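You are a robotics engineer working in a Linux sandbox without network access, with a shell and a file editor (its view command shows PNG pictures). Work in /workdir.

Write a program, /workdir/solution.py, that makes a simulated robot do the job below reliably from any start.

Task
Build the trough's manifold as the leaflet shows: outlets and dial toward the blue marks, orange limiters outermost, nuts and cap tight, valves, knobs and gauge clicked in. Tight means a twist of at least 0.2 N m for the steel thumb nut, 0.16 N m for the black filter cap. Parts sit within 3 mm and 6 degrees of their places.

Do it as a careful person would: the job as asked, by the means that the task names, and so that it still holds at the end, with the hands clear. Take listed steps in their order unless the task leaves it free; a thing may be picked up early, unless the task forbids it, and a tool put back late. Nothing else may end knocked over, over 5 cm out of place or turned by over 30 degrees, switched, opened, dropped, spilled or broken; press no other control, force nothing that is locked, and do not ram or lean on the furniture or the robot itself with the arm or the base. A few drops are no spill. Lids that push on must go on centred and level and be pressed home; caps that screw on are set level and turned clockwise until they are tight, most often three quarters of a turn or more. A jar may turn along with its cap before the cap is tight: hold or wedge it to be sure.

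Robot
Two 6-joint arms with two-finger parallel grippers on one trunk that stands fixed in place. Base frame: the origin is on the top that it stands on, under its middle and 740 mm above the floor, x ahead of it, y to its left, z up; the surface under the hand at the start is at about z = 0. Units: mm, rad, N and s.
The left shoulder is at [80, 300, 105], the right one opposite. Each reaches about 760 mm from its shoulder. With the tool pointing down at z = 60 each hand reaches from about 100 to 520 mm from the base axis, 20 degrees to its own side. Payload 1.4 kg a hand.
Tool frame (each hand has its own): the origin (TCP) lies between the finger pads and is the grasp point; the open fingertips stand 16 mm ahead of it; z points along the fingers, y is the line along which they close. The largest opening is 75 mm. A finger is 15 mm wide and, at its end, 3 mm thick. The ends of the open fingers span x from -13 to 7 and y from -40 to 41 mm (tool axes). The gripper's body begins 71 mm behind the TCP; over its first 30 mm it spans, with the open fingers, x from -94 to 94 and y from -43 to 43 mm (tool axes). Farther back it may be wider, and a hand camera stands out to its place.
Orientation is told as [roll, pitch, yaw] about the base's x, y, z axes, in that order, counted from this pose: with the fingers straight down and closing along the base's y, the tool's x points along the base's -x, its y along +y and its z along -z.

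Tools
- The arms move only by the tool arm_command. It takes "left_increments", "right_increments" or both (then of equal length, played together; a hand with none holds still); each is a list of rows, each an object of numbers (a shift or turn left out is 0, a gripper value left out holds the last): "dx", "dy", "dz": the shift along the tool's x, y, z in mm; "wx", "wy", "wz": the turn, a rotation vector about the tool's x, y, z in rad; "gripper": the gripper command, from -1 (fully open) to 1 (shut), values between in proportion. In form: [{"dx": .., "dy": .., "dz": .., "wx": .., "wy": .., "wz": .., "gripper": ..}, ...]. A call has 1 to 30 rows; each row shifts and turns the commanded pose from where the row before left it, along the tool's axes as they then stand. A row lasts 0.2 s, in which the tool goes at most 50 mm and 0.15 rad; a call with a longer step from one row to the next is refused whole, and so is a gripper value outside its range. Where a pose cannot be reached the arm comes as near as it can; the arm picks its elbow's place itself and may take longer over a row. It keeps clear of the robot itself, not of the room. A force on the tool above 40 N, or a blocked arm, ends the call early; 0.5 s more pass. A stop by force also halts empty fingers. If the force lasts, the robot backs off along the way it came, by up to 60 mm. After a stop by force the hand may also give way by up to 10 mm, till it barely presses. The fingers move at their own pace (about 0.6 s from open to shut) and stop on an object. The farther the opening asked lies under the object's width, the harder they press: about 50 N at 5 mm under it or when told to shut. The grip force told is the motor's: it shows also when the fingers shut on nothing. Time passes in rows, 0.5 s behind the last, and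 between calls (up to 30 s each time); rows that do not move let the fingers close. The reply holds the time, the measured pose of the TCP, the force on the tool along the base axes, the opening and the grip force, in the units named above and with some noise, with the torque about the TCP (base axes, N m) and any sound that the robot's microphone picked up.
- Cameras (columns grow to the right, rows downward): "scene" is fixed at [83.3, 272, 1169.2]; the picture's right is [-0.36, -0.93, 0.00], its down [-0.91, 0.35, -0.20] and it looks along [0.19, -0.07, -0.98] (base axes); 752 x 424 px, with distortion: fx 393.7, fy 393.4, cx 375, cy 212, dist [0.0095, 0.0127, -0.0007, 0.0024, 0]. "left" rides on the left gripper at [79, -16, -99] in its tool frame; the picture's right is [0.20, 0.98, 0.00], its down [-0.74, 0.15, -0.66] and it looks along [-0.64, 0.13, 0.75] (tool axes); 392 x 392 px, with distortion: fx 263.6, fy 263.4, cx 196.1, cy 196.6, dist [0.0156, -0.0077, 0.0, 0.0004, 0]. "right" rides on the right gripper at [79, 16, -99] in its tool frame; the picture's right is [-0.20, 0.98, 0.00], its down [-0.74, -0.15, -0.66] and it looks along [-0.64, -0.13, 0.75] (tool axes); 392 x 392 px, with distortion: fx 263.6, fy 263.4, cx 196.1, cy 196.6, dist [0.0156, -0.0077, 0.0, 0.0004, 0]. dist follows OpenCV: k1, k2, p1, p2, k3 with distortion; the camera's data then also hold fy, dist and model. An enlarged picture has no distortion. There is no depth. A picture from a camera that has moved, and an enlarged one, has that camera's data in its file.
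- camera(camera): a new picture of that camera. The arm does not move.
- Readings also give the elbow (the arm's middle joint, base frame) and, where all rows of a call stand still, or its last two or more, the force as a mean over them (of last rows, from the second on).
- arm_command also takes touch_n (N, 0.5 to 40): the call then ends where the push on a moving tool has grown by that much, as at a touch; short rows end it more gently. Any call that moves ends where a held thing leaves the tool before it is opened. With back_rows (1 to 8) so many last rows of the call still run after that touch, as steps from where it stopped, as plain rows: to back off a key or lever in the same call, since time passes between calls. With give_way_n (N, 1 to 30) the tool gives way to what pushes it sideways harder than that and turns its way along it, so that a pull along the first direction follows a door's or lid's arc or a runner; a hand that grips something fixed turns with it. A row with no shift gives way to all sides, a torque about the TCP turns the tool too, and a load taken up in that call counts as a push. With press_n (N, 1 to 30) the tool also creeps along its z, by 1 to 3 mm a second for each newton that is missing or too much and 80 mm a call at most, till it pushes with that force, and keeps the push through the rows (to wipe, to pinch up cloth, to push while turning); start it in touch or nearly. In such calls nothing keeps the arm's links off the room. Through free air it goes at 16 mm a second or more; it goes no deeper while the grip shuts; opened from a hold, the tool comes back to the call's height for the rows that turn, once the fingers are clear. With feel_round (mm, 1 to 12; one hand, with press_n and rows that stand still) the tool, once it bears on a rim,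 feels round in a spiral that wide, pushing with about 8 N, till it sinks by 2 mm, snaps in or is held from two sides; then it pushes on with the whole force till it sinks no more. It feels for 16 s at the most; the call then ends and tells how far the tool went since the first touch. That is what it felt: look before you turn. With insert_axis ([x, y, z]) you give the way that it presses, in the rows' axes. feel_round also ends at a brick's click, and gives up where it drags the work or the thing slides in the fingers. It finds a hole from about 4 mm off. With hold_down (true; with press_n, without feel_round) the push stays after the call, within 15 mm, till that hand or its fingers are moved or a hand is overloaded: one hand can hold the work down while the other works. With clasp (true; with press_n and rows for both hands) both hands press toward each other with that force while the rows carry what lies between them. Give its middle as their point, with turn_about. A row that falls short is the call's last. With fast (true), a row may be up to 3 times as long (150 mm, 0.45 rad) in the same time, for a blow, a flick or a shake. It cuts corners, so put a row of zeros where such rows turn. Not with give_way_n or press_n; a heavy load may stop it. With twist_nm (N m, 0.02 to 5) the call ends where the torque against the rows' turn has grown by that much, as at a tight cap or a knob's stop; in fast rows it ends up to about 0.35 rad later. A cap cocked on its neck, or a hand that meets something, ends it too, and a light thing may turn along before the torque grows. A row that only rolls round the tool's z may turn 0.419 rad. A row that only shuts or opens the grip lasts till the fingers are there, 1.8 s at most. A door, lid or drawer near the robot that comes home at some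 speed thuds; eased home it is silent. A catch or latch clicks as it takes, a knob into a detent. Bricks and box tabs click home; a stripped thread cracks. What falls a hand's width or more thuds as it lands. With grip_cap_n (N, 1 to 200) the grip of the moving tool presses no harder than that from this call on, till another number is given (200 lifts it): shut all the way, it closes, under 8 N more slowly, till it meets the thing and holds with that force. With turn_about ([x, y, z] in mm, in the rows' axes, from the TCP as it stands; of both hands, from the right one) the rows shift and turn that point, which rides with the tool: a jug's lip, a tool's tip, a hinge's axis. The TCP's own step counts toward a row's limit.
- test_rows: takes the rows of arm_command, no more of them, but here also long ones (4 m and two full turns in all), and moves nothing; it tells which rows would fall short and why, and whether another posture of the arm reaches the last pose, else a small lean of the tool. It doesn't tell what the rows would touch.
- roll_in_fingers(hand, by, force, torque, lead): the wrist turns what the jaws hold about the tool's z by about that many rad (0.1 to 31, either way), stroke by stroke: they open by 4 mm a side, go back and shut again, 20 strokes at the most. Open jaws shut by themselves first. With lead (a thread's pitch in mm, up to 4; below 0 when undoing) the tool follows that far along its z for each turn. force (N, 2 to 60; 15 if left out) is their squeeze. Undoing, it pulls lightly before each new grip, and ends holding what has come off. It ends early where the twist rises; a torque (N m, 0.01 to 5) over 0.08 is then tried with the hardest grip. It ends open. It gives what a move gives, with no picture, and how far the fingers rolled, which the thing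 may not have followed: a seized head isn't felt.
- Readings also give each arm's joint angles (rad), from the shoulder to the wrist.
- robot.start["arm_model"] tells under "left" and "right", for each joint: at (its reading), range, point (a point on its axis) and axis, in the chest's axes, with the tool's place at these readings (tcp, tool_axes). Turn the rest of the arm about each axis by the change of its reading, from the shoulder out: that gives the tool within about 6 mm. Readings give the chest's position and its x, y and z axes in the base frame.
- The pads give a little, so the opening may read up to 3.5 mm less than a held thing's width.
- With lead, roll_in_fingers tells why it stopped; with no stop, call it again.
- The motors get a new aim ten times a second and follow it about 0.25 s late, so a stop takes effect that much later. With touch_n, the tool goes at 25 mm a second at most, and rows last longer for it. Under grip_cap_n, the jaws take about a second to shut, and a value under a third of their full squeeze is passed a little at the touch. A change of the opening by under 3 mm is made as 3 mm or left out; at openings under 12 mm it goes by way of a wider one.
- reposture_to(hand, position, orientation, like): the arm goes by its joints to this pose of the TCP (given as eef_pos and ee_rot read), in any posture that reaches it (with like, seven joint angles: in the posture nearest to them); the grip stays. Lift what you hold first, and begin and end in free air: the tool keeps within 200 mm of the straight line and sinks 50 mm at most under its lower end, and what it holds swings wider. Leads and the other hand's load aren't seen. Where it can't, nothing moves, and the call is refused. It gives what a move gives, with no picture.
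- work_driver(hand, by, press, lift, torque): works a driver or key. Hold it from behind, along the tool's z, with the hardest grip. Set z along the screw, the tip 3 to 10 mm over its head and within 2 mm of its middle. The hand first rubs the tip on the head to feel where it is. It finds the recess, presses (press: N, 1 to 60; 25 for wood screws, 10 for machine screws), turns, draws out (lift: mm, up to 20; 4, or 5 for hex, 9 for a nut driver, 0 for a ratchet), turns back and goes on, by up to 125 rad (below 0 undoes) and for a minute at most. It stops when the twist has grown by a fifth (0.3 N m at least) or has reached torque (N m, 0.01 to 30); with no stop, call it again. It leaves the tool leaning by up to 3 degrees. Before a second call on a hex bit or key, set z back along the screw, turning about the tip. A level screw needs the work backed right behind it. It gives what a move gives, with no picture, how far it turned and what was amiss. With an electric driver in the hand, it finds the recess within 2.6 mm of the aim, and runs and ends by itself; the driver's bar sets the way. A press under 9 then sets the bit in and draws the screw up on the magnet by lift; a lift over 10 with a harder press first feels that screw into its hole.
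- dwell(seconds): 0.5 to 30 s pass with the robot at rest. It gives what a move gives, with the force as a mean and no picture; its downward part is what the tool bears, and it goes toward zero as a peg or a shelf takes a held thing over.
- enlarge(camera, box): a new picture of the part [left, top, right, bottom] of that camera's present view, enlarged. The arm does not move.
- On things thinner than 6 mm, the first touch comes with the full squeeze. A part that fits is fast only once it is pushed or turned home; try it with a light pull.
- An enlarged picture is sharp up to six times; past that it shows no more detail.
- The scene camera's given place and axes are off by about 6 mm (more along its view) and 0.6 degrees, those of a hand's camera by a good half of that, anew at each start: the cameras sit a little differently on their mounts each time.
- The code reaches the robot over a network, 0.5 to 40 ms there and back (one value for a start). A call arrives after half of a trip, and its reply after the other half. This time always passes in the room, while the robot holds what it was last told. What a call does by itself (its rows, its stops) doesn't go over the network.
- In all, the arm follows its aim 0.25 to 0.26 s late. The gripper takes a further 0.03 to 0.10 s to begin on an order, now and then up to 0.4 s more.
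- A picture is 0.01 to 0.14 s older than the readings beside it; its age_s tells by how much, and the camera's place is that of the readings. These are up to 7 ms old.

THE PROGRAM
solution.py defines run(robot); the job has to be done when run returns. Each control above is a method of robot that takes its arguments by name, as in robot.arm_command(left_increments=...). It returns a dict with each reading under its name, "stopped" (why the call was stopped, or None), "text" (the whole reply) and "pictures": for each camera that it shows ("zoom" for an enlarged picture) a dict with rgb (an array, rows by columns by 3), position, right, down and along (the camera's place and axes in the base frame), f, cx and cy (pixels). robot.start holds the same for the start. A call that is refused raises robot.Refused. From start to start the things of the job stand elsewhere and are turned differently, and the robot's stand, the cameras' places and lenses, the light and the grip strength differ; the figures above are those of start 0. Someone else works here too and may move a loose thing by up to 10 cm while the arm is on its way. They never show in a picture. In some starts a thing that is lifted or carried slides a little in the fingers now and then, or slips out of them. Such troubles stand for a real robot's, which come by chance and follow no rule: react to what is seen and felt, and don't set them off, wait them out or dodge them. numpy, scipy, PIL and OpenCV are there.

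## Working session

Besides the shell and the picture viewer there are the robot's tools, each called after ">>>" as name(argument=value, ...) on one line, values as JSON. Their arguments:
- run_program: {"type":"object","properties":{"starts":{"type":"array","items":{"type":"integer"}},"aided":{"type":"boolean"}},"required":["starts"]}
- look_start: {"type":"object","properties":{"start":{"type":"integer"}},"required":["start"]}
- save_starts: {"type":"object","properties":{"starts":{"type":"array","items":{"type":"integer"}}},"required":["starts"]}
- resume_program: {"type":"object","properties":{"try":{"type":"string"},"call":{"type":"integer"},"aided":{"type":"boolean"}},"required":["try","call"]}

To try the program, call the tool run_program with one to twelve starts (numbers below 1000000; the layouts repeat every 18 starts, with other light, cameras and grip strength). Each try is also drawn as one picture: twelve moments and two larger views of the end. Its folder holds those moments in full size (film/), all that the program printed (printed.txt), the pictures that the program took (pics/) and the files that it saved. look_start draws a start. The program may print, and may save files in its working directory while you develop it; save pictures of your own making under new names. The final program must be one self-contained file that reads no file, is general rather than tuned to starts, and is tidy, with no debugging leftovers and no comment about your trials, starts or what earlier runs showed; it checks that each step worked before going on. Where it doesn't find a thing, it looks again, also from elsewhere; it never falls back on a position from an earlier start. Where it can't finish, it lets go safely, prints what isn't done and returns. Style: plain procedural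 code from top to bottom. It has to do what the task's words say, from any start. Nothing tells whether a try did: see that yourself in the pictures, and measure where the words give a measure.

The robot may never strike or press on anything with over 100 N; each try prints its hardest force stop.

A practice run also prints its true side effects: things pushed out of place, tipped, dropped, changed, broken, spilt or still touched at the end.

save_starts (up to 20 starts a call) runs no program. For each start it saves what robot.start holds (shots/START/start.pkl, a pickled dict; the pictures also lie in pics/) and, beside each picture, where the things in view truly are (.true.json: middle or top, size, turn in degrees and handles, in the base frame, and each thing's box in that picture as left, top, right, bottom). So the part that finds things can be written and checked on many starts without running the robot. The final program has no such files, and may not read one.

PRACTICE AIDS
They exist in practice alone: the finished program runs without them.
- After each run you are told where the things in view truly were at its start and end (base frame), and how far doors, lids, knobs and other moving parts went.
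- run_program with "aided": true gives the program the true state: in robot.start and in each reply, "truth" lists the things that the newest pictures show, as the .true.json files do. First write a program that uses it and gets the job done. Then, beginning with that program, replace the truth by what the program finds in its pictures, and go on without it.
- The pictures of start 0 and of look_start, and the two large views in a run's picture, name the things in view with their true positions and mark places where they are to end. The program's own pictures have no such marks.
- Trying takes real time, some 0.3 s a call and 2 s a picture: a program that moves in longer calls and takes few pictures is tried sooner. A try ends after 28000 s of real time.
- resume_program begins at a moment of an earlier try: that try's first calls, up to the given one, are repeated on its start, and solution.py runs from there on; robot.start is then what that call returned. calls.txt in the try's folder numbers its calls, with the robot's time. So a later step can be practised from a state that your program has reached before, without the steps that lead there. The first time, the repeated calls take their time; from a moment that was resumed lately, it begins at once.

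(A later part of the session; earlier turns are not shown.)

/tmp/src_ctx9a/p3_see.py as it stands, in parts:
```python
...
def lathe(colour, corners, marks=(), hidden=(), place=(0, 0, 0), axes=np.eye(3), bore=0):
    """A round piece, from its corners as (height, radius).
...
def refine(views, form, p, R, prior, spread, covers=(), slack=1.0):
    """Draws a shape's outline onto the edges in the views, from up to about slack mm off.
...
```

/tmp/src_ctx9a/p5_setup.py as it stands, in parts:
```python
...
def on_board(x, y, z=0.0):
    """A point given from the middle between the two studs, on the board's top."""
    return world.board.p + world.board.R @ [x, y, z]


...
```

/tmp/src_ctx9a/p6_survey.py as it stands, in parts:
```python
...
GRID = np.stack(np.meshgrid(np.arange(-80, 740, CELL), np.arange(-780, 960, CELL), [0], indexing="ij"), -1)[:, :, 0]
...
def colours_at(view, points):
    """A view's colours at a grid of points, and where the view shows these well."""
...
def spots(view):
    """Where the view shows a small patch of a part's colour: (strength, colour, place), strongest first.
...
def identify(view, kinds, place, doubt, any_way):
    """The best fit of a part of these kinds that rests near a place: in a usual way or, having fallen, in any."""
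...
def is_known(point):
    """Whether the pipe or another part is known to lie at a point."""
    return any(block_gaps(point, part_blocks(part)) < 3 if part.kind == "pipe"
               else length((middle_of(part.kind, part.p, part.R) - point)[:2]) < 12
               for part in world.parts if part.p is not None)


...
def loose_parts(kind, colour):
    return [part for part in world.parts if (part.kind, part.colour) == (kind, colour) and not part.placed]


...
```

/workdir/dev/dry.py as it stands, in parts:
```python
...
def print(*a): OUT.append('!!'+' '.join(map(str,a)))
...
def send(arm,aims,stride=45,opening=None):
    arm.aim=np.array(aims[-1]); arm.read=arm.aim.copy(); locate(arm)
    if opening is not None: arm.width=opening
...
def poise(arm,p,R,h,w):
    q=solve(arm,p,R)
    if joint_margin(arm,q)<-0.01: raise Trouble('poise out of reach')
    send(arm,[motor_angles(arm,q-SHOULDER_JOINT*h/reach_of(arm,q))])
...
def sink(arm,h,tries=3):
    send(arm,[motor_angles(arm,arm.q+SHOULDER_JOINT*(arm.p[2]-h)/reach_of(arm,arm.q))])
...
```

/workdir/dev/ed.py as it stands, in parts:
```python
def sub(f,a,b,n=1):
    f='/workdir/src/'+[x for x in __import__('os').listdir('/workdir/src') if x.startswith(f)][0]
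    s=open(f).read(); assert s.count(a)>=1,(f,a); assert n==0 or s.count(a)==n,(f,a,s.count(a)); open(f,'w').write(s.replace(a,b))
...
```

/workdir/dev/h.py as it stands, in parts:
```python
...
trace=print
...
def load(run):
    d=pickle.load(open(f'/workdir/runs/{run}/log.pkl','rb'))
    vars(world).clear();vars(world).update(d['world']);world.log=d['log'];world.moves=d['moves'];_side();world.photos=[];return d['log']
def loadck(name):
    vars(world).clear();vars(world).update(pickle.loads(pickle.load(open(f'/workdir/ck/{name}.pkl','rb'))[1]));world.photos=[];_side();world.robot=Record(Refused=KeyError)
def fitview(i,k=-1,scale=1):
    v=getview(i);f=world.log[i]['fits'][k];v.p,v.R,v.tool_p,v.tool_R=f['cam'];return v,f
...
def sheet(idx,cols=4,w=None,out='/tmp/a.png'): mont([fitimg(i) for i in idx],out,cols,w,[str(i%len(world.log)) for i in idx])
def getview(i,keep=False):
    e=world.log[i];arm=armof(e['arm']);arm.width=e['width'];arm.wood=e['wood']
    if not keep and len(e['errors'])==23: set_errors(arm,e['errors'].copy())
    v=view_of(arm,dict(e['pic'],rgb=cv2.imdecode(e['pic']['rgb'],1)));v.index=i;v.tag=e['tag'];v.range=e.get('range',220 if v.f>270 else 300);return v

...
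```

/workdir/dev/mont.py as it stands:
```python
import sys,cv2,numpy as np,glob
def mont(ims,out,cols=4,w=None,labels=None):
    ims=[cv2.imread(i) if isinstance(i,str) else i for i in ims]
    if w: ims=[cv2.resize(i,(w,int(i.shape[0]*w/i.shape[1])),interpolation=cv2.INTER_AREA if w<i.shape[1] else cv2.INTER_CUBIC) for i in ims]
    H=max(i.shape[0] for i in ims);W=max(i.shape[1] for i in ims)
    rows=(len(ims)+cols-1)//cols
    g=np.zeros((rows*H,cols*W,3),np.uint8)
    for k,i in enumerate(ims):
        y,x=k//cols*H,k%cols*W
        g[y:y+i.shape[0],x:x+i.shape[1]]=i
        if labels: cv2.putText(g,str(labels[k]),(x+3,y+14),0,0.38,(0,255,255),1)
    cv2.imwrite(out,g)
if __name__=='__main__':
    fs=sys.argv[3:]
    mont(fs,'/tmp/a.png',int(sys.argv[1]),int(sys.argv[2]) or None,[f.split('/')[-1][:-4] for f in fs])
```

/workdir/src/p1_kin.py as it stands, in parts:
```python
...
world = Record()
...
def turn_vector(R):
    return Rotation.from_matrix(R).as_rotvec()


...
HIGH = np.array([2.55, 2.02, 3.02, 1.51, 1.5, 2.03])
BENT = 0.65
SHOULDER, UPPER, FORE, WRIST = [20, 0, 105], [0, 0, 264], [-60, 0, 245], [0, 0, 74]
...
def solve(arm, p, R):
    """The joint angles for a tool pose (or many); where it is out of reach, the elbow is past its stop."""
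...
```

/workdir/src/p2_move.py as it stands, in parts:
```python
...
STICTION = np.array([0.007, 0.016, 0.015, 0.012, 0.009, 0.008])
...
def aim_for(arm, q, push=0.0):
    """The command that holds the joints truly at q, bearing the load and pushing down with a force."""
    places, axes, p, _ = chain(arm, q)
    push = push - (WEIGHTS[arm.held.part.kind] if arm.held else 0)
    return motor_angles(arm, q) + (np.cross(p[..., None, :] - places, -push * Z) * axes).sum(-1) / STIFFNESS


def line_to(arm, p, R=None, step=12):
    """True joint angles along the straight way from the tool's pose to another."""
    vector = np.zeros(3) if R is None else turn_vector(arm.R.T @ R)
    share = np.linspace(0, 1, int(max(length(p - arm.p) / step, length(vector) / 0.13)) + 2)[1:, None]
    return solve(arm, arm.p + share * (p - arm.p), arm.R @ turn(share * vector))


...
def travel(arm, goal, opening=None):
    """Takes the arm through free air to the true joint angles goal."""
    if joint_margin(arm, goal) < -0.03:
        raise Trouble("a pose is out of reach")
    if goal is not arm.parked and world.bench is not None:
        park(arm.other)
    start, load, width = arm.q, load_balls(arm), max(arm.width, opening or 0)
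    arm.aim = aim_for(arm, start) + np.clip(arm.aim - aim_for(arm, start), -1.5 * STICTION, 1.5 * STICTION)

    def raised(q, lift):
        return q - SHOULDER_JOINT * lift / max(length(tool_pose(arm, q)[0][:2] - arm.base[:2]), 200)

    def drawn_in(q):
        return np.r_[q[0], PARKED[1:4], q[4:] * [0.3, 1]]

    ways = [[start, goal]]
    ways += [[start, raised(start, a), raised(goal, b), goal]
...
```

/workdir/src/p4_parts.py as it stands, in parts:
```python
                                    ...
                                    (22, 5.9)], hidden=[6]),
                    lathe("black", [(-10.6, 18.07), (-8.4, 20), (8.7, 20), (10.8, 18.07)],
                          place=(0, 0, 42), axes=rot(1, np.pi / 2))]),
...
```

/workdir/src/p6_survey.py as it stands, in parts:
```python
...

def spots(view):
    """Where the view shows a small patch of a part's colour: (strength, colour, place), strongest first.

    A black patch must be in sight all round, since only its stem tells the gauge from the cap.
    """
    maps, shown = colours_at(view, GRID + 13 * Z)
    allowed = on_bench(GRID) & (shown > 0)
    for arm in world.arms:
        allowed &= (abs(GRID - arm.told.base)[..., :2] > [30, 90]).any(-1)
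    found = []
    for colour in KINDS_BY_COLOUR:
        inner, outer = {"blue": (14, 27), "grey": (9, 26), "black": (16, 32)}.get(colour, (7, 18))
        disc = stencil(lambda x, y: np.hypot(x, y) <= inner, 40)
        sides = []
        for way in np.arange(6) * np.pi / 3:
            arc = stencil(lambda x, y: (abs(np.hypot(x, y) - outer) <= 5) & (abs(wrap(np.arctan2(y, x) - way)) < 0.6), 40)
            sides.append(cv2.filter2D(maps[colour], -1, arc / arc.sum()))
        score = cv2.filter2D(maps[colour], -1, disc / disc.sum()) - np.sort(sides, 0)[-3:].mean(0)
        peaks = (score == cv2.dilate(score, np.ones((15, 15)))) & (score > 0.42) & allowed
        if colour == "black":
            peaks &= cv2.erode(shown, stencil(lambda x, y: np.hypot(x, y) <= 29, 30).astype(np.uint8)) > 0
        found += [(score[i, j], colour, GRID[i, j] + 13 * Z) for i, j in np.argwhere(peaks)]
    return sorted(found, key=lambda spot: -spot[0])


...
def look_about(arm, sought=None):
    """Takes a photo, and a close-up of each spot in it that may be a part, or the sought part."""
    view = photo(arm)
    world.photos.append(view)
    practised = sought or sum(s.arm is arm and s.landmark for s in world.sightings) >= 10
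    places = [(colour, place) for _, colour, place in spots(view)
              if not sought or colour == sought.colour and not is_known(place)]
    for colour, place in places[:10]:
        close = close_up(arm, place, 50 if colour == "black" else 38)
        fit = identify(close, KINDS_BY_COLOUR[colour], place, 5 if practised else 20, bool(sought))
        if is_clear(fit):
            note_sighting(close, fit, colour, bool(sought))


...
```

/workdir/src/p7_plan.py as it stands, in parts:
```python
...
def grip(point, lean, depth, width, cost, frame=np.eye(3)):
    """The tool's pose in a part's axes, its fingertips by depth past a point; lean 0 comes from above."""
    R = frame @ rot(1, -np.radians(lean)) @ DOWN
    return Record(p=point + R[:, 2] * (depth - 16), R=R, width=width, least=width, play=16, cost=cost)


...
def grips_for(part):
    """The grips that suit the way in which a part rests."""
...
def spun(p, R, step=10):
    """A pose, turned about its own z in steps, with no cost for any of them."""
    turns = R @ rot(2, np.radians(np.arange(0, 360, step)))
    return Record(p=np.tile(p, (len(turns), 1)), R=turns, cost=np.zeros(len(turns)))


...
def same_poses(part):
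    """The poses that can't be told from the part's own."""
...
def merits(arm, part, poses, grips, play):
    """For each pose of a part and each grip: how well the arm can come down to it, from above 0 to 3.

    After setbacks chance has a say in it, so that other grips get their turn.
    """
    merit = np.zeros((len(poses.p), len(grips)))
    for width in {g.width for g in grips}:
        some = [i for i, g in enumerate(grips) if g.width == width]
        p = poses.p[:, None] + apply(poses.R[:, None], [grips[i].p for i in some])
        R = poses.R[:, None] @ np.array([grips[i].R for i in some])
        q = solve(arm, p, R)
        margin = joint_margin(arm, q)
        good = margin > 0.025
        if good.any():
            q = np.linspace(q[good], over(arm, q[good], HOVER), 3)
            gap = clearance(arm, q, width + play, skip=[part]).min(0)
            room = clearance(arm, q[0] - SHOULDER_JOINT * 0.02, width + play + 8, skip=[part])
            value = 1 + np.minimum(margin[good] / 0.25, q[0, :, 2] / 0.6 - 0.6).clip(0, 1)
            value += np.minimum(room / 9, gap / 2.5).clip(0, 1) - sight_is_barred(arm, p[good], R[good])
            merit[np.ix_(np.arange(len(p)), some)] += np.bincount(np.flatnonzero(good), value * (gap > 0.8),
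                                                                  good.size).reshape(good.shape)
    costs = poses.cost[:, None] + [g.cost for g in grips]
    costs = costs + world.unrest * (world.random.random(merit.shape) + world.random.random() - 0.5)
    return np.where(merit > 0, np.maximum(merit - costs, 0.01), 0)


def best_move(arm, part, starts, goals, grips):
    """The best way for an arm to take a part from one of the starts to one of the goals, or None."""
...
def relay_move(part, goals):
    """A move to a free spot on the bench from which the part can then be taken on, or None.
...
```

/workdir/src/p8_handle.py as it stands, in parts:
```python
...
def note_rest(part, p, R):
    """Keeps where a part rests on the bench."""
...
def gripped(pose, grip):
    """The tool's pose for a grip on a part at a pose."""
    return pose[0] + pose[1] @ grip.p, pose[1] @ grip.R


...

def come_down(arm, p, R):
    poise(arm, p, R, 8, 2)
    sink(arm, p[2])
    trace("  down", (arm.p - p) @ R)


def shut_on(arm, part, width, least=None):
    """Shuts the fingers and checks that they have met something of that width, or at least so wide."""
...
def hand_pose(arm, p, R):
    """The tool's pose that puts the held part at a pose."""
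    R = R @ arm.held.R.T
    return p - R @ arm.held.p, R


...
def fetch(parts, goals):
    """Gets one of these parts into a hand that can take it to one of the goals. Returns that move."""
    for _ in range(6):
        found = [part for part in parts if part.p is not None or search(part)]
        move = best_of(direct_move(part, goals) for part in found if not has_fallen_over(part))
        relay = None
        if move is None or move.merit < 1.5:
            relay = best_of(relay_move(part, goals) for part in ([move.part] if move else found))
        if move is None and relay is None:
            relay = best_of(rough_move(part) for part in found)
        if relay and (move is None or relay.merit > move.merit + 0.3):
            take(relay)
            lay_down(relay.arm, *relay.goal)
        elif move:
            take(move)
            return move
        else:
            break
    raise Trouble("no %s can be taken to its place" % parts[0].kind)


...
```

```bash
cd /workdir && export OMP_NUM_THREADS=1 OPENBLAS_NUM_THREADS=1 && cat > /tmp/v.py <<'E'
exec(open('/workdir/dev/h.py').read())
for run in ['037_start71','037_start42','036_start74','037_start31','036_start46','036_start40']:
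    load(run);last=None
    for i,e in enumerate(world.log):
        h=e['held']
        if h and last is None and h[0] in('limiter','knob','cap','filter'):
            ms=[m for m in world.moves if m['t']<=e['t']]
            n=e['arm'];k=int(n=='right')
            j=max(j for j in range(1,len(ms)) if ms[j-1][n+'_grip_width']-ms[j][n+'_grip_width']>4)
            dz=ms[j][n+'_eef_pos'][2]-ms[j-1][n+'_eef_pos'][2]
            if abs(dz)>3.4:
                print(run,h[0],i)
                for m in ms[j-3:j+2]: print('   ',m['t'],m[n+'_eef_pos'],m[n+'_grip_width'],((m['aims'][k]-m['reads'][k])*1000).round(),m['reads'][k])
        last=h
E
python /tmp/v.py
```

```text
037_start71 limiter 320
    1695.7 [546.0, -383.0, 25.1] 31.7 [ 1. 19. -0. -0.  1.  1.] [-0.31  0.92  0.92  1.31 -0.16  1.77]
    1696.6 [545.3, -383.2, 22.3] 31.7 [ 2. 21. -2.  1.  2.  1.] [-0.31  0.93  0.92  1.31 -0.16  1.77]
    1697.6 [545.3, -382.5, 22.3] 31.7 [ 1. 24. -5.  2.  2. -0.] [-0.31  0.93  0.92  1.31 -0.16  1.77]
    1699.5 [544.5, -382.7, 16.2] 14.4 [ 2. 13. -8.  7.  2.  0.] [-0.31  0.94  0.93  1.31 -0.16  1.77]
    1701.2 [542.4, -383.6, 50.3] 14.4 [  3.  -1. -21.  13.  -1.   1.] [-0.31  0.96  0.76  1.47 -0.16  1.77]
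037_start42 filter 215
    1057.9 [507.7, 303.6, 53.7] 34.4 [-0. 32. -5.  5. -1.  0.] [ 0.07  0.77  1.03  1.24 -0.01 -0.66]
    1059.0 [505.1, 303.6, 50.7] 34.4 [-1. 39. -0. -8. -1.  1.] [ 0.07  0.78  1.02  1.25 -0.01 -0.66]
    1060.1 [504.4, 303.1, 48.6] 34.0 [  0.  42.   2. -12.  -1.   0.] [ 0.06  0.79  1.02  1.25 -0.01 -0.66]
    1061.8 [504.2, 303.4, 40.8] 18.1 [-2. 23.  3. -9. -4.  1.] [ 0.07  0.81  1.02  1.25 -0.   -0.66]
    1063.3 [510.7, 304.1, 82.3] 18.1 [ -2.  19. -23.  46.   1.  -1.] [ 0.07  0.82  0.83  1.4  -0.   -0.66]
036_start74 limiter 380
    1681.5 [320.1, -135.8, 33.2] 31.5 [ -0.  24. -14.   9.  -0.   1.] [-1.12  0.92  0.86  1.31 -0.02  1.83]
    1682.2 [319.6, -136.2, 33.0] 31.5 [  2.  27. -16.  11.   2.   0.] [-1.13  0.92  0.86  1.31 -0.03  1.83]
    1683.0 [319.9, -136.0, 32.7] 31.5 [  1.  29. -17.  12.   2.   2.] [-1.13  0.92  0.86  1.31 -0.03  1.83]
    1684.5 [319.2, -135.0, 27.0] 14.5 [ 1. 13. -9.  4. -0. -1.] [-1.13  0.94  0.85  1.32 -0.02  1.83]
    1685.8 [321.2, -139.0, 65.9] 14.5 [  1. -13. -15.  11.   4.   0.] [-1.13  0.85  0.87  1.31 -0.03  1.83]
037_start31 limiter 268
    1439.6 [497.4, -106.3, 25.3] 31.4 [ 1. 15.  4. -4. -1. -0.] [ 0.51  0.88  0.96  1.33  0.   -1.78]
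    1440.5 [497.2, -105.9, 24.8] 31.4 [ 0. 20.  3. -2. -1. -1.] [ 0.51  0.88  0.97  1.33  0.   -1.78]
    1441.4 [496.3, -106.0, 21.8] 31.4 [  0.  12.  12. -11.   1.  -0.] [ 0.51  0.89  0.96  1.34  0.   -1.78]
    1443.1 [494.9, -106.9, 17.9] 14.3 [ 0. 11. -2. -3. -1. -0.] [ 0.51  0.89  0.97  1.33  0.   -1.78]
    1444.6 [498.6, -104.3, 57.4] 14.3 [ -1. -10. -12.   4.   1.   0.] [ 0.51  0.8   0.98  1.33  0.   -1.78]
036_start46 knob 357
    1569.4 [317.0, -28.1, 25.6] 51.5 [ 2. 16. -2.  1.  2.  1.] [-0.82  0.75  1.2   1.21  0.03 -0.76]
    1570.1 [317.0, -28.1, 25.6] 51.5 [ 2. 19. -2.  1.  2.  1.] [-0.82  0.75  1.2   1.21  0.03 -0.76]
    1570.8 [317.0, -27.8, 23.8] 51.5 [ 1. 15.  0.  0.  1. -0.] [-0.82  0.75  1.2   1.21  0.03 -0.76]
    1572.3 [316.0, -27.0, 20.3] 33.9 [ 1.  5.  3. -4.  2.  0.] [-0.82  0.76  1.19  1.21  0.03 -0.76]
    1573.7 [317.7, -26.2, 59.5] 33.9 [ -1. -25.  -4.   7.  -0.   1.] [-0.82  0.76  1.04  1.37  0.03 -0.75]
036_start46 knob 387
    1746.3 [345.2, -98.1, 29.8] 51.5 [ 0. 18.  3. -2.  1. -0.] [-0.85  0.88  0.94  1.32  0.03 -1.83]
    1747.0 [344.6, -97.8, 26.8] 51.5 [ 0. 17. 12. -9.  1. -1.] [-0.85  0.9   0.93  1.33  0.03 -1.83]
    1747.8 [344.2, -97.7, 25.6] 51.5 [ 1. 22.  4. -3.  1. -1.] [-0.85  0.89  0.94  1.32  0.03 -1.83]
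    1748.9 [344.1, -96.4, 21.3] 33.9 [-1. 11.  8. -7. -1. -4.] [-0.85  0.91  0.94  1.32  0.03 -1.83]
    1750.2 [348.6, -101.4, 64.6] 33.9 [  1. -12.   3.  -1.   3.   3.] [-0.85  0.81  0.93  1.32  0.03 -1.83]
036_start40 limiter 487
    1590.3 [260.4, -213.6, 52.2] 31.3 [  1.   1.  29. -11.  -2.  -3.] [-1.19  1.08  0.48  1.18  0.03  0.06]
    1591.0 [260.3, -211.8, 47.1] 31.3 [-1. -0. 13. -6. -2. -2.] [-1.19  1.08  0.5   1.17  0.03  0.06]
    1593.8 [259.4, -208.0, 32.0] 31.3 [ -1. -10. -25.  10.   1.   1.] [-1.19  1.09  0.53  1.16  0.03  0.06]
    1595.3 [260.0, -209.2, 40.6] 14.3 [-0.  7.  6. -5.  1.  1.] [-1.19  1.08  0.52  1.16  0.03  0.06]
    1596.7 [261.2, -213.2, 83.5] 14.3 [  1. -10.  -4.   5.   1.   0.] [-1.19  1.    0.52  1.16  0.03  0.06]
```

```bash
cd /workdir && export OMP_NUM_THREADS=1 OPENBLAS_NUM_THREADS=1 && cat > /tmp/v.py <<'E'
exec(open('/workdir/dev/h.py').read())
log=load('037_start71'); moves=world.moves
loadck('037_start71_02nut'); world.log=log
nut=loose_parts('nut','grey')[0]
f=log[219]['fits'][-1]
print(f['poses'][0][0],f['fit'].p, turn_vector(f['fit'].R@f['poses'][0][1].T))
note_rest(nut,*f['poses'][0])
goals=spun(on_board(0,-175,14),world.board.R)
for arm in world.arms:
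    m=best_move(arm,nut,same_poses(nut),goals,grips_for(nut))
    if m:
        print(arm.name,m.merit,solve(arm,*gripped(m.start,m.grip)),solve(arm,*gripped(m.goal,m.grip)))
        for i in (220,221,222,240):
            k,hp,hR=log[i]['held']; fit=log[i]['fits'][-1]['fit']
            arm.held=Record(part=nut,p=hp,R=hR)
            print(i,hp,[solve(arm,*hand_pose(arm,on_board(0,-175,z),m.goal[1])) for z in (14,24)], -m.grip.R.T@m.grip.p, turn_vector(hR@m.grip.R))
        arm.held=None
for m in moves:
    if 770<m['t']<790: print(m['t'],m['left_eef_pos'],m['reads'][0])
r=relay_move(nut,goals); print(r.arm.name,r.merit,r.goal[0])
E
python /tmp/v.py
```

```text
[140.87 -19.08   7.27] [138.02 -20.65   8.33] [-0. -0.  0.]
left 2.3886396766473625 [-1.27 -0.12  2.43  0.28  0.04  0.05] [-1.32  1.16  0.63  1.12 -0.75  1.91]
220 [-20.94   0.86  29.15] [array([-1.32,  1.15,  0.65,  1.11, -0.75,  1.92]), array([-1.32,  1.15,  0.6 ,  1.15, -0.75,  1.92])] [-19.45  -0.    29.95] [-0.   -0.   -0.01]
221 [-20.97  -0.6   28.33] [array([-1.32,  1.21,  0.54,  1.18, -0.76,  1.92]), array([-1.32,  1.22,  0.47,  1.23, -0.76,  1.92])] [-19.45  -0.    29.95] [-0.02 -0.01 -0.02]
222 [-20.27  -0.93  28.7 ] [array([-1.31,  1.21,  0.53,  1.19, -0.73,  1.92]), array([-1.31,  1.22,  0.45,  1.25, -0.73,  1.92])] [-19.45  -0.    29.95] [-0.01  0.02 -0.01]
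240 [-20.63   1.01  29.52] [array([-1.32,  1.15,  0.64,  1.11, -0.75,  1.91]), array([-1.32,  1.16,  0.59,  1.16, -0.75,  1.91])] [-19.45  -0.    29.95] [-0. -0. -0.]
right 1.0520291991565234 [ 1.39  0.6   1.52  1.21  0.07 -0.41] [-0.1  -0.31  2.74 -0.15 -0.85 -0.56]
220 [-20.94   0.86  29.15] [array([-0.15, -0.23,  2.7 ,  0.2 , -0.65,  2.28]), array([-0.15, -0.26,  2.67,  0.26, -0.65,  2.28])] [24.92  0.   22.12] [ 0.54 -0.    3.09]
221 [-20.97  -0.6   28.33] [array([-0.16, -0.2 ,  2.68,  0.21, -0.67,  2.28]), array([-0.16, -0.24,  2.66,  0.27, -0.67,  2.28])] [24.92  0.   22.12] [0.53 0.02 3.07]
222 [-20.27  -0.93  28.7 ] [array([-0.15, -0.21,  2.67,  0.24, -0.64,  2.28]), array([-0.15, -0.24,  2.64,  0.3 , -0.64,  2.28])] [24.92  0.   22.12] [0.57 0.01 3.07]
240 [-20.63   1.01  29.52] [array([-0.15, -0.23,  2.69,  0.21, -0.65,  2.28]), array([-0.15, -0.26,  2.67,  0.27, -0.65,  2.28])] [24.92  0.   22.12] [0.54 0.   3.09]
771.3 [135.8, 20.4, 24.3] [-1.28 -0.15  2.43  0.34  0.06  0.03]
774.3 [136.1, 19.6, 25.6] [-1.28 -0.16  2.43  0.33  0.06  0.03]
775.6 [135.9, 21.7, 17.5] [-1.27 -0.13  2.43  0.33  0.06  0.03]
777.2 [135.8, 21.9, 16.5] [-1.28 -0.12  2.43  0.33  0.06  0.03]
778.8 [136.7, 20.9, 60.8] [-1.27 -0.2   2.3   0.52  0.06  0.03]
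780.0 [136.8, 20.8, 60.8] [-1.27 -0.2   2.3   0.52  0.06  0.03]
784.4 [344.3, -207.7, 113.1] [-1.31  1.13  0.47  1.27 -0.73  1.9 ]
785.3 [343.7, -207.7, 108.5] [-1.31  1.14  0.46  1.28 -0.74  1.91]
788.3 [342.8, -207.2, 105.2] [-1.31  1.14  0.47  1.28 -0.74  1.91]
789.5 [343.0, -207.5, 106.5] [-1.31  1.13  0.48  1.27 -0.74  1.92]
right 3.0 [ 126.08 -608.04    7.29]
```

```bash
cd /workdir && python dev/tr.py 037_start33 2 | cut -c1-900; python dev/tr.py 037_start33 8; export OMP_NUM_THREADS=1 OPENBLAS_NUM_THREADS=1 && cat > /tmp/v.py <<'E'
exec(open('/workdir/dev/h.py').read())
load('037_start33')
idx=[i for i,e in enumerate(world.log) if 1440<e['t']<1530]
print(idx)
sheet(idx[:12],4,320)
for m in world.moves:
    if 1440<m['t']<1500: print(m['t'],m['right_eef_pos'],m['right_grip_width'],m['right_contact_force'],((m['aims'][1]-m['reads'][1])*1000).round(),m['reads'][1],m['stopped'])
E
python /tmp/v.py
```

```text
== 02nut 604.0 nut left 3.0 [73.7 476.2 7.3] 77 77 2 2 604.0; ~ #212see nut [3.7 -0.2 0.1] 0.52 0.62 56; !! Setback: the nut is not where it had been @ 614.0 pic 213; #218found nut [73.4 476.4 7.3] 77 [(77, 8), (77, 8)]; nut left 2.9 [73.4 476.4 7.3] 77 77 3 3 634.5; ~ #219see nut [1.4 -0.1 1.1] 0.72 0.81 87; ~ down [0.3 -0.3 0.1]; g24.0 #220h[1.4,0.2,0.1]5,0.72 h ~ #238found nut [211.8 34.9 7.2] 77 [(90, 10), (77, 6), (90, 10)]; nut right 2.9 [211.8 34.9 7.2] 77 0 32 45 705.6; ~ #239see nut [-1.7 0.8 -0.7] 0.8 0.22 114; ~ down [-0.3 -0.2 -0.2]; g23.8 h ~ h s ~ h s ~ entry [2.8]; stir; entry [13.1]; depth [12.2]; aside [1.5 -1.7]; screw nut left 25; ~ #245s[-2.1,-0.4,2.2]0.87,111 #246see nut [1.1 -1.2 -3.] 0.82 0.83 145; stands [0.3 -0.3 -0.1] 11.4 0.1 -0.1; ~ down [0.4 -0.8 0.3]; ~ idle [0.3 -0.5 0.9]; g24.0 idle [1.3 -0.8 1.6]; g23.8 idle [-0.4 -0.3 1.]; g23.2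 idle [1.6 -0.4 1.3]; g23.

== 08limiter 1443.3 limiter right 1.7 [557.3 -55.9 0.] 0 0 10 10 1443.3; ~ #294see limiter [3.5 2.7 1.] 0.97 0.82 155; ~ ~ !! Setback: something holds the right hand up @ 1466.2 pic 295; limiter right 1.6 [560.8 -53.2 1.] 0 0 10 10 1471.2; ~ #295see limiter [2.1 -0.5 1.8] 0.96 0.86 138; ~ ~ !! Setback: something holds the right hand up @ 1486.0 pic 296; halted stopped in row 4 (right hand): the force on the tool passed its limit at 40 N (the readings are from after the stop); the commanded pose is now the measured one [] [0.34, 1.08, 0.52, 1.15, -0.18, 1.95]; limiter right 1.5 [562.9 -53.7 2.8] 0 0 10 10 1492.5; ~ #296see limiter [8.3 3. 0.5] 0.15 0.45 21; !! Setback: the limiter is not where it had been @ 1500.3 pic 297; halted stopped in row 5 (right hand): the force on the tool passed its limit at 40 N (the readings are from after the stop); the commanded pose is now the measured one ['right hand out of reach, approached as far as the arm can: row 4 (row 4: joint 4 at its end (1 is at the shoulder); short by 32.0 mm and 0.14 rad)'] [0.34, 0.98, 0.52, 1.21, -0.24, 1.61]; #300found limiter [578.4 -52.2 8.1] 90 [(90, 8)]; limiter right 2.8 [578.4 -52.2 8.1] 91 12 41 38 1516.9; ~ #301see limiter [-0.7 1.5 -2.2] 0.95 0.38 149; ~ down [0.5 -0.8 -1.]; g14.5 h h ~ #307found limiter [202.9 16. 0.] 0 [(0, 7), (0, 9)]; limiter left 3.1 [202.9 16. 0.] 0 0 0 0 1579.8; ~ #308see limiter [0.4 -0.9 -0.6] 0.91 0.76 141; ~ down [0.2 -1.3 2.]; g14.2 #309h[-1.3,-1.3,-0.5]23,0.85 ~ h #311s[-1.8,-1.5,1.5]0.8,171 ~ h s ~ entry [5.]; stir; entry [7.5]; aside [-2.1 -1.1]; #314s[-2.0,-2.6,2.1]0.78,185 #315see limiter [-0.8 -0.3 -1.8] 0.83 0.19 104; stands [-0.8 -0.3 -1.8] 24.2 0.4 0.2;
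[292, 293, 294, 295, 296, 297, 298, 299, 300]
1440.1 [174.5, -415.9, 289.2] 34.8 [0.3, 0.1, 0.4] [20. -2.  4.  0. 17.  9.] [-0.82 -0.75  1.74  1.31 -0.02  0.02] None
1441.3 [174.5, -415.9, 289.2] 34.8 [0.4, 0.5, 0.2] [20. -2.  4.  0. 17.  9.] [-0.82 -0.75  1.74  1.31 -0.02  0.02] None
1443.3 [174.5, -415.9, 289.2] 34.8 [-0.4, -0.3, 0.0] [20. -2.  4.  0. 17.  9.] [-0.82 -0.75  1.74  1.31 -0.02  0.02] None
1448.0 [174.5, -415.9, 289.2] 34.8 [0.1, 0.2, 0.9] [20. -2.  4.  0. 17.  9.] [-0.82 -0.75  1.74  1.31 -0.02  0.02] None
1452.7 [559.5, -51.0, 78.2] 31.8 [-10.2, -3.4, -2.6] [ -3.  29. -63.  43. -10.   6.] [ 0.34  0.94  0.71  1.24 -0.16  1.94] None
1453.6 [559.9, -48.5, 83.6] 31.8 [-3.1, -0.8, -0.3] [ -8.  30. -34.  27. -11.   4.] [ 0.34  0.95  0.67  1.27 -0.17  1.95] None
1456.6 [556.7, -48.0, 77.7] 31.8 [-8.5, -3.0, -2.6] [ -7.   5. -17.   2.  -2.  -3.] [ 0.35  0.97  0.67  1.28 -0.17  1.95] None
1457.8 [558.1, -48.1, 80.7] 31.8 [-3.6, -0.6, -1.9] [-1.  7. -6.  6.  0. -2.] [ 0.35  0.96  0.67  1.28 -0.17  1.95] None
1459.4 [566.5, -47.3, 52.8] 31.8 [-9.2, -2.6, -1.9] [ -2.  37. -38.  51.  -1.  -0.] [ 0.34  1.06  0.58  1.29 -0.17  1.95] None
1462.3 [571.2, -43.8, 50.0] 31.8 [3.9, 1.0, -0.2] [-2. -9. 22. 36.  2.  1.] [ 0.34  1.09  0.54  1.3  -0.17  1.95] None
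1463.2 [565.1, -48.2, 41.6] 31.8 [9.9, 3.1, 0.7] [  0. -14.   5.  34.   4.   4.] [ 0.34  1.09  0.56  1.31 -0.17  1.95] None
1466.2 [573.7, -44.8, 56.2] 31.8 [-4.2, -1.9, -0.8] [ 1.  5. 15. 47.  2.  4.] [ 0.34  1.08  0.54  1.29 -0.17  1.95] None
1468.4 [573.7, -44.7, 56.1] 31.8 [-3.3, -1.8, -1.5] [ 0.  2.  4. 15.  1.  1.] [ 0.34  1.08  0.54  1.29 -0.17  1.95] None
1470.0 [586.6, -39.0, 92.9] 31.8 [1.2, 0.1, -3.4] [ -2. -63.  58.  17.  -1.  -2.] [ 0.34  1.05  0.49  1.27 -0.17  1.95] None
1471.2 [586.9, -39.8, 92.8] 31.8 [-3.0, -1.1, -2.7] [ -1. -56.  44.  26.  -1.  -1.] [ 0.34  1.04  0.5   1.26 -0.17  1.95] None
1472.3 [583.4, -40.0, 87.4] 31.8 [6.6, 2.5, -1.1] [ -1. -35.  66.  54.   1.   2.] [ 0.34  1.05  0.49  1.28 -0.17  1.95] None
1473.2 [576.2, -43.7, 87.4] 31.8 [6.5, 2.9, -0.6] [ -0. -33.  58.  38.   4.   2.] [ 0.34  1.04  0.51  1.3  -0.17  1.95] None
1476.2 [574.1, -44.4, 89.1] 31.8 [-4.2, -2.0, -3.4] [-0. -2. 19. 36. -1.  0.] [ 0.34  1.02  0.54  1.3  -0.17  1.95] None
1477.4 [574.1, -44.4, 89.2] 31.8 [-4.8, -1.4, -2.4] [-0. -1.  7. 11. -0.  0.] [ 0.34  1.02  0.54  1.3  -0.17  1.95] None
1479.2 [561.3, -49.8, 53.7] 31.8 [-3.5, 0.1, -1.8] [ -2.  67. -96.  55.   0.  -4.] [ 0.34  1.06  0.58  1.32 -0.17  1.95] None
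1482.1 [558.9, -50.7, 48.8] 31.8 [-6.2, -2.0, -3.6] [  -1.   63. -117.   59.   -0.   -2.] [ 0.34  1.05  0.61  1.31 -0.17  1.95] None
1483.1 [569.0, -48.5, 53.1] 31.8 [-11.1, -3.6, -2.9] [  1.  56. -84.  82.   1.  -0.] [ 0.34  1.07  0.57  1.29 -0.17  1.95] None
1486.0 [575.5, -44.3, 56.1] 31.8 [2.2, 1.0, -0.7] [  0.  23. -29.  77.   6.  -3.] [ 0.34  1.09  0.53  1.29 -0.18  1.95] None
1488.2 [575.4, -44.4, 55.7] 31.8 [0.8, 0.3, -1.6] [-0.  4. -4. 20.  0. -0.] [ 0.34  1.09  0.52  1.29 -0.18  1.95] None
1489.9 [605.3, -34.5, 77.4] 31.8 [5.2, 2.1, 0.0] [  2. -79.   5. 139.   5.  -1.] [ 0.34  1.08  0.52  1.15 -0.18  1.95] stopped in row 4 (right hand): the force on the tool passed its limit at 40 N (the readings are from after the stop); the commanded pose is now the measured one
1491.3 [575.9, -41.8, 88.7] 31.8 [7.0, 2.5, -0.2] [ -2. -27.  51.  45.   2.  -3.] [ 0.35  1.03  0.52  1.3  -0.17  1.95] None
1492.5 [573.2, -42.8, 87.4] 31.8 [4.7, 1.4, -0.7] [ -1. -25.  47.  35.   3.  -1.] [ 0.35  1.03  0.52  1.31 -0.17  1.95] None
1495.2 [571.1, -44.2, 85.3] 31.8 [-8.9, -2.9, -4.4] [ -5.  21. -41.  57.  -3.  -2.] [ 0.34  1.03  0.54  1.31 -0.17  1.95] None
1496.1 [583.3, -42.1, 101.5] 31.8 [-9.1, -2.5, -4.4] [ -4.  36. -19.  99.  -4.  -2.] [ 0.34  1.02  0.5   1.28 -0.17  1.95] None
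1499.1 [581.7, -42.6, 87.3] 31.8 [4.0, 2.1, -0.4] [-2.  1. -7. 83. -5.  4.] [ 0.34  1.05  0.5   1.28 -0.17  1.94] None
```

View /tmp/a.png

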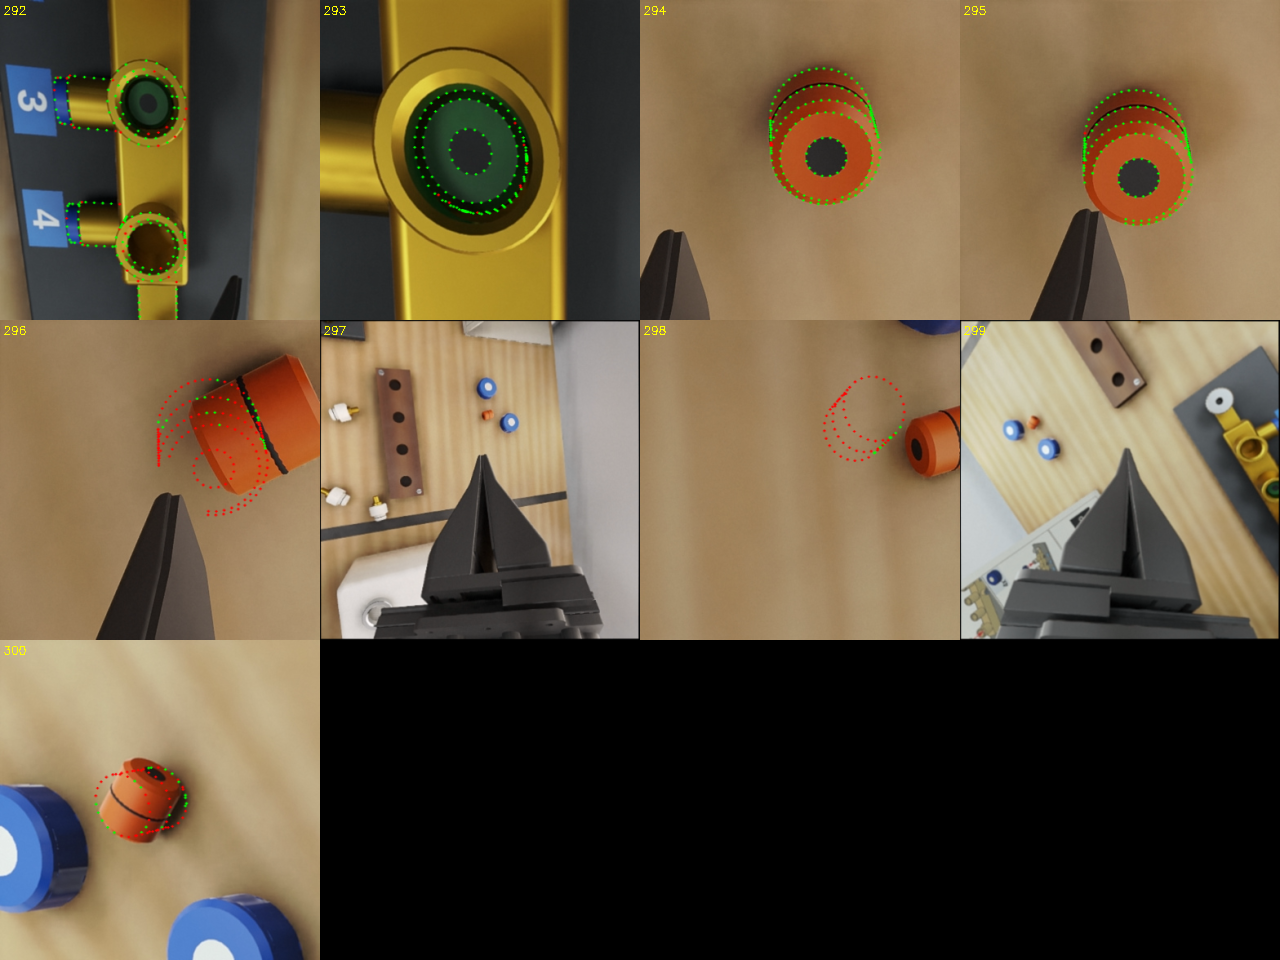

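```bash
cd /workdir && cp -r src /tmp/src_ctx10a && cat dev/ed.py && export OMP_NUM_THREADS=1 OPENBLAS_NUM_THREADS=1 && cat > /tmp/e.py <<'E'
exec(open('/workdir/dev/ed.py').read())
sub('p1','BENT = 0.65','BENT = 0.72')
sub('p7','np.minimum(margin[good] / 0.25, q[0, :, 2] / 0.6 - 0.6).clip(0, 1)','np.minimum(margin[good] / 0.25, (q[0, :, 2] - BENT) / 0.2).clip(-0.9, 1)')
sub('p8','move.merit < 1.5:','move.merit < 1.5 + 2 * world.unrest:')
sub('p8','''def come_down(arm, p, R):
    poise(arm, p, R, 8, 2)
    sink(arm, p[2])
''','''def come_down(arm, p, R):
    """Lowers the hand to a pose, then eases the command so that the hand does not creep on."""
    poise(arm, p, R, 8, 2)
    sink(arm, p[2])
    ease_command(arm, 0.3)
    send(arm, [arm.aim])
''')
E
echo
```

```text
def sub(f,a,b,n=1):
    f='/workdir/src/'+[x for x in __import__('os').listdir('/workdir/src') if x.startswith(f)][0]
    s=open(f).read(); assert s.count(a)>=1,(f,a); assert n==0 or s.count(a)==n,(f,a,s.count(a)); open(f,'w').write(s.replace(a,b))
def between(f,a,b,new):
    f='/workdir/src/'+[x for x in __import__('os').listdir('/workdir/src') if x.startswith(f)][0]
    s=open(f).read(); i=s.index(a); j=s.index(b,i) if b else len(s); open(f,'w').write(s[:i]+new+s[j:])
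```

```bash
cd /workdir && export OMP_NUM_THREADS=1 OPENBLAS_NUM_THREADS=1 && cat > /tmp/e.py <<'E'
exec(open('/workdir/dev/ed.py').read())
sub('p1','BENT = 0.65','BENT = 0.72')
sub('p7','np.minimum(margin[good] / 0.25, q[0, :, 2] / 0.6 - 0.6).clip(0, 1)','np.minimum(margin[good] / 0.25, (q[0, :, 2] - BENT) / 0.2).clip(-0.9, 1)')
sub('p8','move.merit < 1.5:','move.merit < 1.5 + 2 * world.unrest:')
sub('p8','''def come_down(arm, p, R):
    poise(arm, p, R, 8, 2)
    sink(arm, p[2])
''','''def come_down(arm, p, R):
    """Lowers the hand to a pose, then eases the command so that the hand does not creep on."""
    poise(arm, p, R, 8, 2)
    sink(arm, p[2])
    trace("  sunk", (arm.p - p) @ R)
    send(arm, [eased_aim(arm, 0.4)])
''')
sub('p2','''def line_to(''','''def eased_aim(arm, share):
    """The command, drawn back to within a share of the joints' friction from where the arm rests."""
    aim = aim_for(arm, arm.q)
    return aim + np.clip(arm.aim - aim, -share * STICTION, share * STICTION)


def line_to(''')
sub('p2','''    arm.aim = aim_for(arm, start) + np.clip(arm.aim - aim_for(arm, start), -1.5 * STICTION, 1.5 * STICTION)
''','''    arm.aim = eased_aim(arm, 1.5)
''')
sub('p4','''lathe("black", [(-10.6''','''lathe("grey", [(-10.6''')
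sub('p6','def spots(view):','def spots(view, sought):')
sub('p6','''    A black patch must be in sight all round, since only its stem tells the gauge from the cap.
    """
    maps, shown = colours_at(view, GRID + 13 * Z)
''','''    A black patch must be in sight all round, since only its stem tells the gauge from the cap.
    A gauge that is sought may lie with its white dial up.
    """
    maps, shown = colours_at(view, GRID + 13 * Z)
    if sought and sought.kind == "gauge":
        maps["black"] = maps["grey"]
''')
sub('p6','in spots(view)','in spots(view, sought)')
E
python /tmp/e.py; cat > /tmp/v.py <<'E'
exec(open('/workdir/dev/h.py').read())
log=load('037_start27')
g=[p for p in world.parts if p.kind=='gauge'][0]
ims=[]
for i in range(435,502):
    if log[i]['pic']['f']<270:
        v=getview(i)
        s=[(round(float(a),2),p[:2].round().tolist()) for a,c,p in spots(v,g) if c=='black' and not is_known(p)]
        print(i,s[:5])
for i in (433,435,437,439):
    v=getview(i); v.range=220
    fit=identify(v,['cap','gauge'],np.array([420,280,13.]),5,True) if i>433 else None
    if fit: print(fit.kind,fit.p,fit.share,fit.colour,fit.count)
E
python /tmp/v.py
```

```text
435 [(0.48, [362.0, 305.0]), (0.44, [288.0, 205.0])]
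437 []
439 [(0.96, [415.0, 265.0]), (0.59, [362.0, 330.0]), (0.55, [312.0, 380.0]), (0.51, [362.0, 248.0]), (0.49, [362.0, 48.0])]
447 [(0.97, [415.0, 260.0]), (0.53, [365.0, 242.0])]
450 [(0.63, [292.0, 212.0]), (0.5, [365.0, 172.0]), (0.5, [365.0, 130.0])]
453 [(1.0, [415.0, 262.0]), (0.49, [358.0, 315.0]), (0.49, [368.0, 148.0]), (0.46, [365.0, 108.0])]
457 []
459 [(0.63, [295.0, 60.0]), (0.62, [370.0, 328.0])]
462 [(0.98, [415.0, 268.0]), (0.56, [372.0, 328.0])]
465 [(0.49, [362.0, 68.0])]
466 [(0.74, [360.0, -28.0]), (0.6, [295.0, 60.0])]
468 []
469 []
470 []
471 []
473 []
474 []
475 [(0.82, [362.0, -22.0]), (0.62, [295.0, 60.0])]
477 []
478 []
479 []
480 []
482 []
483 []
484 []
485 []
486 [(0.52, [365.0, -20.0]), (0.49, [365.0, 102.0]), (0.49, [365.0, 128.0]), (0.49, [365.0, 68.0]), (0.47, [365.0, 8.0])]
491 []
492 [(0.65, [295.0, 62.0]), (0.64, [295.0, 155.0]), (0.56, [368.0, 70.0]), (0.5, [295.0, 215.0])]
495 [(0.7, [295.0, 152.0]), (0.44, [292.0, 205.0])]
497 []
498 [(0.54, [375.0, 332.0])]
500 []
501 []
gauge [452.08 263.75  11.54] 0.5305387442913898 0.8780832886695862 17.010714285714286
cap [419.43 259.78  11.76] 0.6671195652173914 0.22890111804008484 16.366666666666667
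gauge [453.2  262.07   6.17] 0.5254160313158718 0.7824037075042725 12.853769841269841
```

```bash
cd /workdir && export OMP_NUM_THREADS=1 OPENBLAS_NUM_THREADS=1 && cat > /tmp/w.py <<'E'
exec(open('/workdir/dev/h.py').read())
for run in sorted(glob.glob('/workdir/runs/03[67]_*')):
    run=run.split('/')[-1]
    try: log=load(run)
    except Exception: continue
    out=[]
    for i,e in enumerate(log):
        f=e.get('fits',[None])[0]
        if f and len(f['form'].pieces)==1 and f['form'].pieces[0].colour=='bright' and len(f['covers']) and len(f['poses'])==1:
            v,f=fitview(i,0); p,R=f['poses'][0]
            a=f['fit']; 
            b=max((refine([v],f['form'],p,R,(p,R),f['spread'],f['covers'],s) for s in (1.2,.6)),key=lambda x:x.share)
            if a.share<0.6 or b.share>a.share+0.03: print(run,i,'slid',a.p-p,round(a.share,2),round(a.count),'unslid',b.p-p,round(b.share,2),round(b.count))
E
timeout 550 python /tmp/w.py
```

```text
036_start36 325 slid [ 0.96  0.78 -1.66] 0.74 76 unslid [ 0.91  0.74 -1.61] 0.79 76
036_start44 305 slid [ 1.03  0.02 -1.89] 0.77 79 unslid [ 0.92 -0.03 -1.52] 0.82 79
036_start44 313 slid [ 0.93  0.01 -0.51] 0.57 26 unslid [ 0.95  0.02 -0.53] 0.54 25
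036_start44 333 slid [ 3.74 -2.04  1.57] 0.35 28 unslid [-1.24  0.74  0.  ] 0.11 5
036_start44 335 slid [ 0.13  4.33 -2.49] 0.25 25 unslid [-1.24  0.    3.97] 0.21 24
036_start44 337 slid [ 4.56 -0.07  2.55] 0.35 28 unslid [-1.87 -0.52  0.21] 0.11 4
036_start44 383 slid [-1.19  2.17  7.02] 0.2 26 unslid [-2.1  -1.07  9.93] 0.23 29
036_start44 385 slid [6.67 3.11 2.69] 0.24 14 unslid [-2.86  0.73 -0.23] 0.15 4
036_start44 429 slid [-1.24 -1.24  1.02] 0.24 33 unslid [-2.13  0.42 10.88] 0.31 43
036_start44 431 slid [-1.21  1.95  7.75] 0.26 21 unslid [-2.87 -0.09 -0.62] 0.12 4
036_start44 476 slid [-2.69 -0.84  6.1 ] 0.24 32 unslid [-2.31 -0.32  5.54] 0.26 33
036_start44 478 slid [3.88 1.52 2.43] 0.3 16 unslid [-4.36 -0.75  0.9 ] 0.22 6
036_start48 257 slid [ 0.8   0.36 -1.49] 0.79 70 unslid [ 0.7   0.4  -1.27] 0.83 70
037_start26 285 slid [-0.26 -0.73  0.68] 0.57 20 unslid [-0.27 -0.73  0.69] 0.57 20
037_start33 290 slid [-0.65  0.12 11.63] 0.29 48 unslid [-0.1   0.19 -0.96] 0.8 94
037_start47 314 slid [ 0.02 -0.76 -1.14] 0.78 75 unslid [ 0.03 -0.75 -1.12] 0.82 75
037_start59 282 slid [ 0.2  -0.95 -1.52] 0.76 77 unslid [ 0.17 -0.87 -1.33] 0.82 76
037_start61 245 slid [ 0.06 -1.07 -0.98] 0.72 66 unslid [-0.03 -0.92 -0.57] 0.76 67
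037_start71 408 slid [1.19 1.64 5.11] 0.36 48 unslid [-1.24  0.6  -0.43] 0.74 95
037_start71 411 slid [-0.12  0.14  0.04] 0.46 23 unslid [-0.19  0.17  0.12] 0.45 23
```

```bash
cd /workdir && for r in runs/037_*; do grep CHECKPOINT $r/trace.txt | sed -n '1p;$p' | tr '\n' ' '; stat -c ' %w %y' $r/trace.txt | cut -c12-20,48-56; done; ls runs/037_start31 runs/037_start21; ls runs/037_start31/pics | wc -l; du -sh runs ck; df -h /workdir | tail -1
```

```text
=== CHECKPOINT 00pipe t 262.1 cpu 162 === CHECKPOINT 01nut t 322.6 cpu 164  11:33:41 12:07:54
=== CHECKPOINT 00pipe t 263.8 cpu 164 === CHECKPOINT 18end t 2389.7 cpu 282  11:34:34 12:58:20
=== CHECKPOINT 00pipe t 270.0 cpu 164 === CHECKPOINT 17gauge t 2431.1 cpu 318  11:34:07 13:22:47
=== CHECKPOINT 00pipe t 246.4 cpu 149 === CHECKPOINT 18end t 2485.2 cpu 322  11:34:04 12:59:38
=== CHECKPOINT 00pipe t 262.8 cpu 162 === CHECKPOINT 18end t 2383.0 cpu 314  11:34:02 12:55:56
=== CHECKPOINT 00pipe t 245.9 cpu 153 === CHECKPOINT 01nut t 292.9 cpu 155  11:33:41 11:56:09
=== CHECKPOINT 00pipe t 246.5 cpu 146 === CHECKPOINT 18end t 2454.3 cpu 310  11:34:33 13:00:10
=== CHECKPOINT 00pipe t 382.0 cpu 215 === CHECKPOINT 18end t 2407.5 cpu 367  11:33:41 12:58:33
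=== CHECKPOINT 00pipe t 257.8 cpu 159 === CHECKPOINT 18end t 2322.6 cpu 306  11:33:39 12:56:17
=== CHECKPOINT 00pipe t 256.0 cpu 152 === CHECKPOINT 18end t 2383.8 cpu 295  11:34:04 12:57:12
=== CHECKPOINT 00pipe t 368.4 cpu 294 === CHECKPOINT 18end t 2484.7 cpu 403  11:34:30 13:00:53
=== CHECKPOINT 00pipe t 268.9 cpu 163 === CHECKPOINT 18end t 3419.0 cpu 464  11:34:35 13:26:21
runs/037_start21:
pics
printed.txt
solution.py
trace.txt

runs/037_start31:
calls.txt
film
film.png
log.pkl
pics
printed.txt
solution.py
trace.txt
824
7.3G	runs
980M	ck
/dev/vda        252G   11G   71G  13% /
```

```bash
cd /workdir && for s in 21 37; do tail -5 runs/037_start$s/trace.txt | cut -c1-200; cat runs/037_start$s/printed.txt | tail -12 | cut -c1-250; done
```

```text
   twist [4.  3.3] [6.  0.8] [-0.3  0.6 -1.2]
   twist [2.  2.2] [6.  0.8] [-0.4  1.8 -0.9]
  settled [ 0.6  0.3 -1.3] [ 0.  4.  1. -5.  0.  2.]
   idle [-0.2  0.6 -0.1]
  gripped nut 23.8 42.0
  gripped nut 23.8 41.5
   twist [-2.  -1.6] [ 8.  16.8] [ 0.4 -1.7 -2. ]
   twist [-2.  -6.3] [ 8.  16.8] [-0.5 -0.9 -2.2]
   twist [-2.  -0.3] [ 8.  16.8] [-0.8 -0.  -2. ]
   twist [-4.  -5.3] [ 8.  16.8] [-0.5  1.1 -1.6]
```

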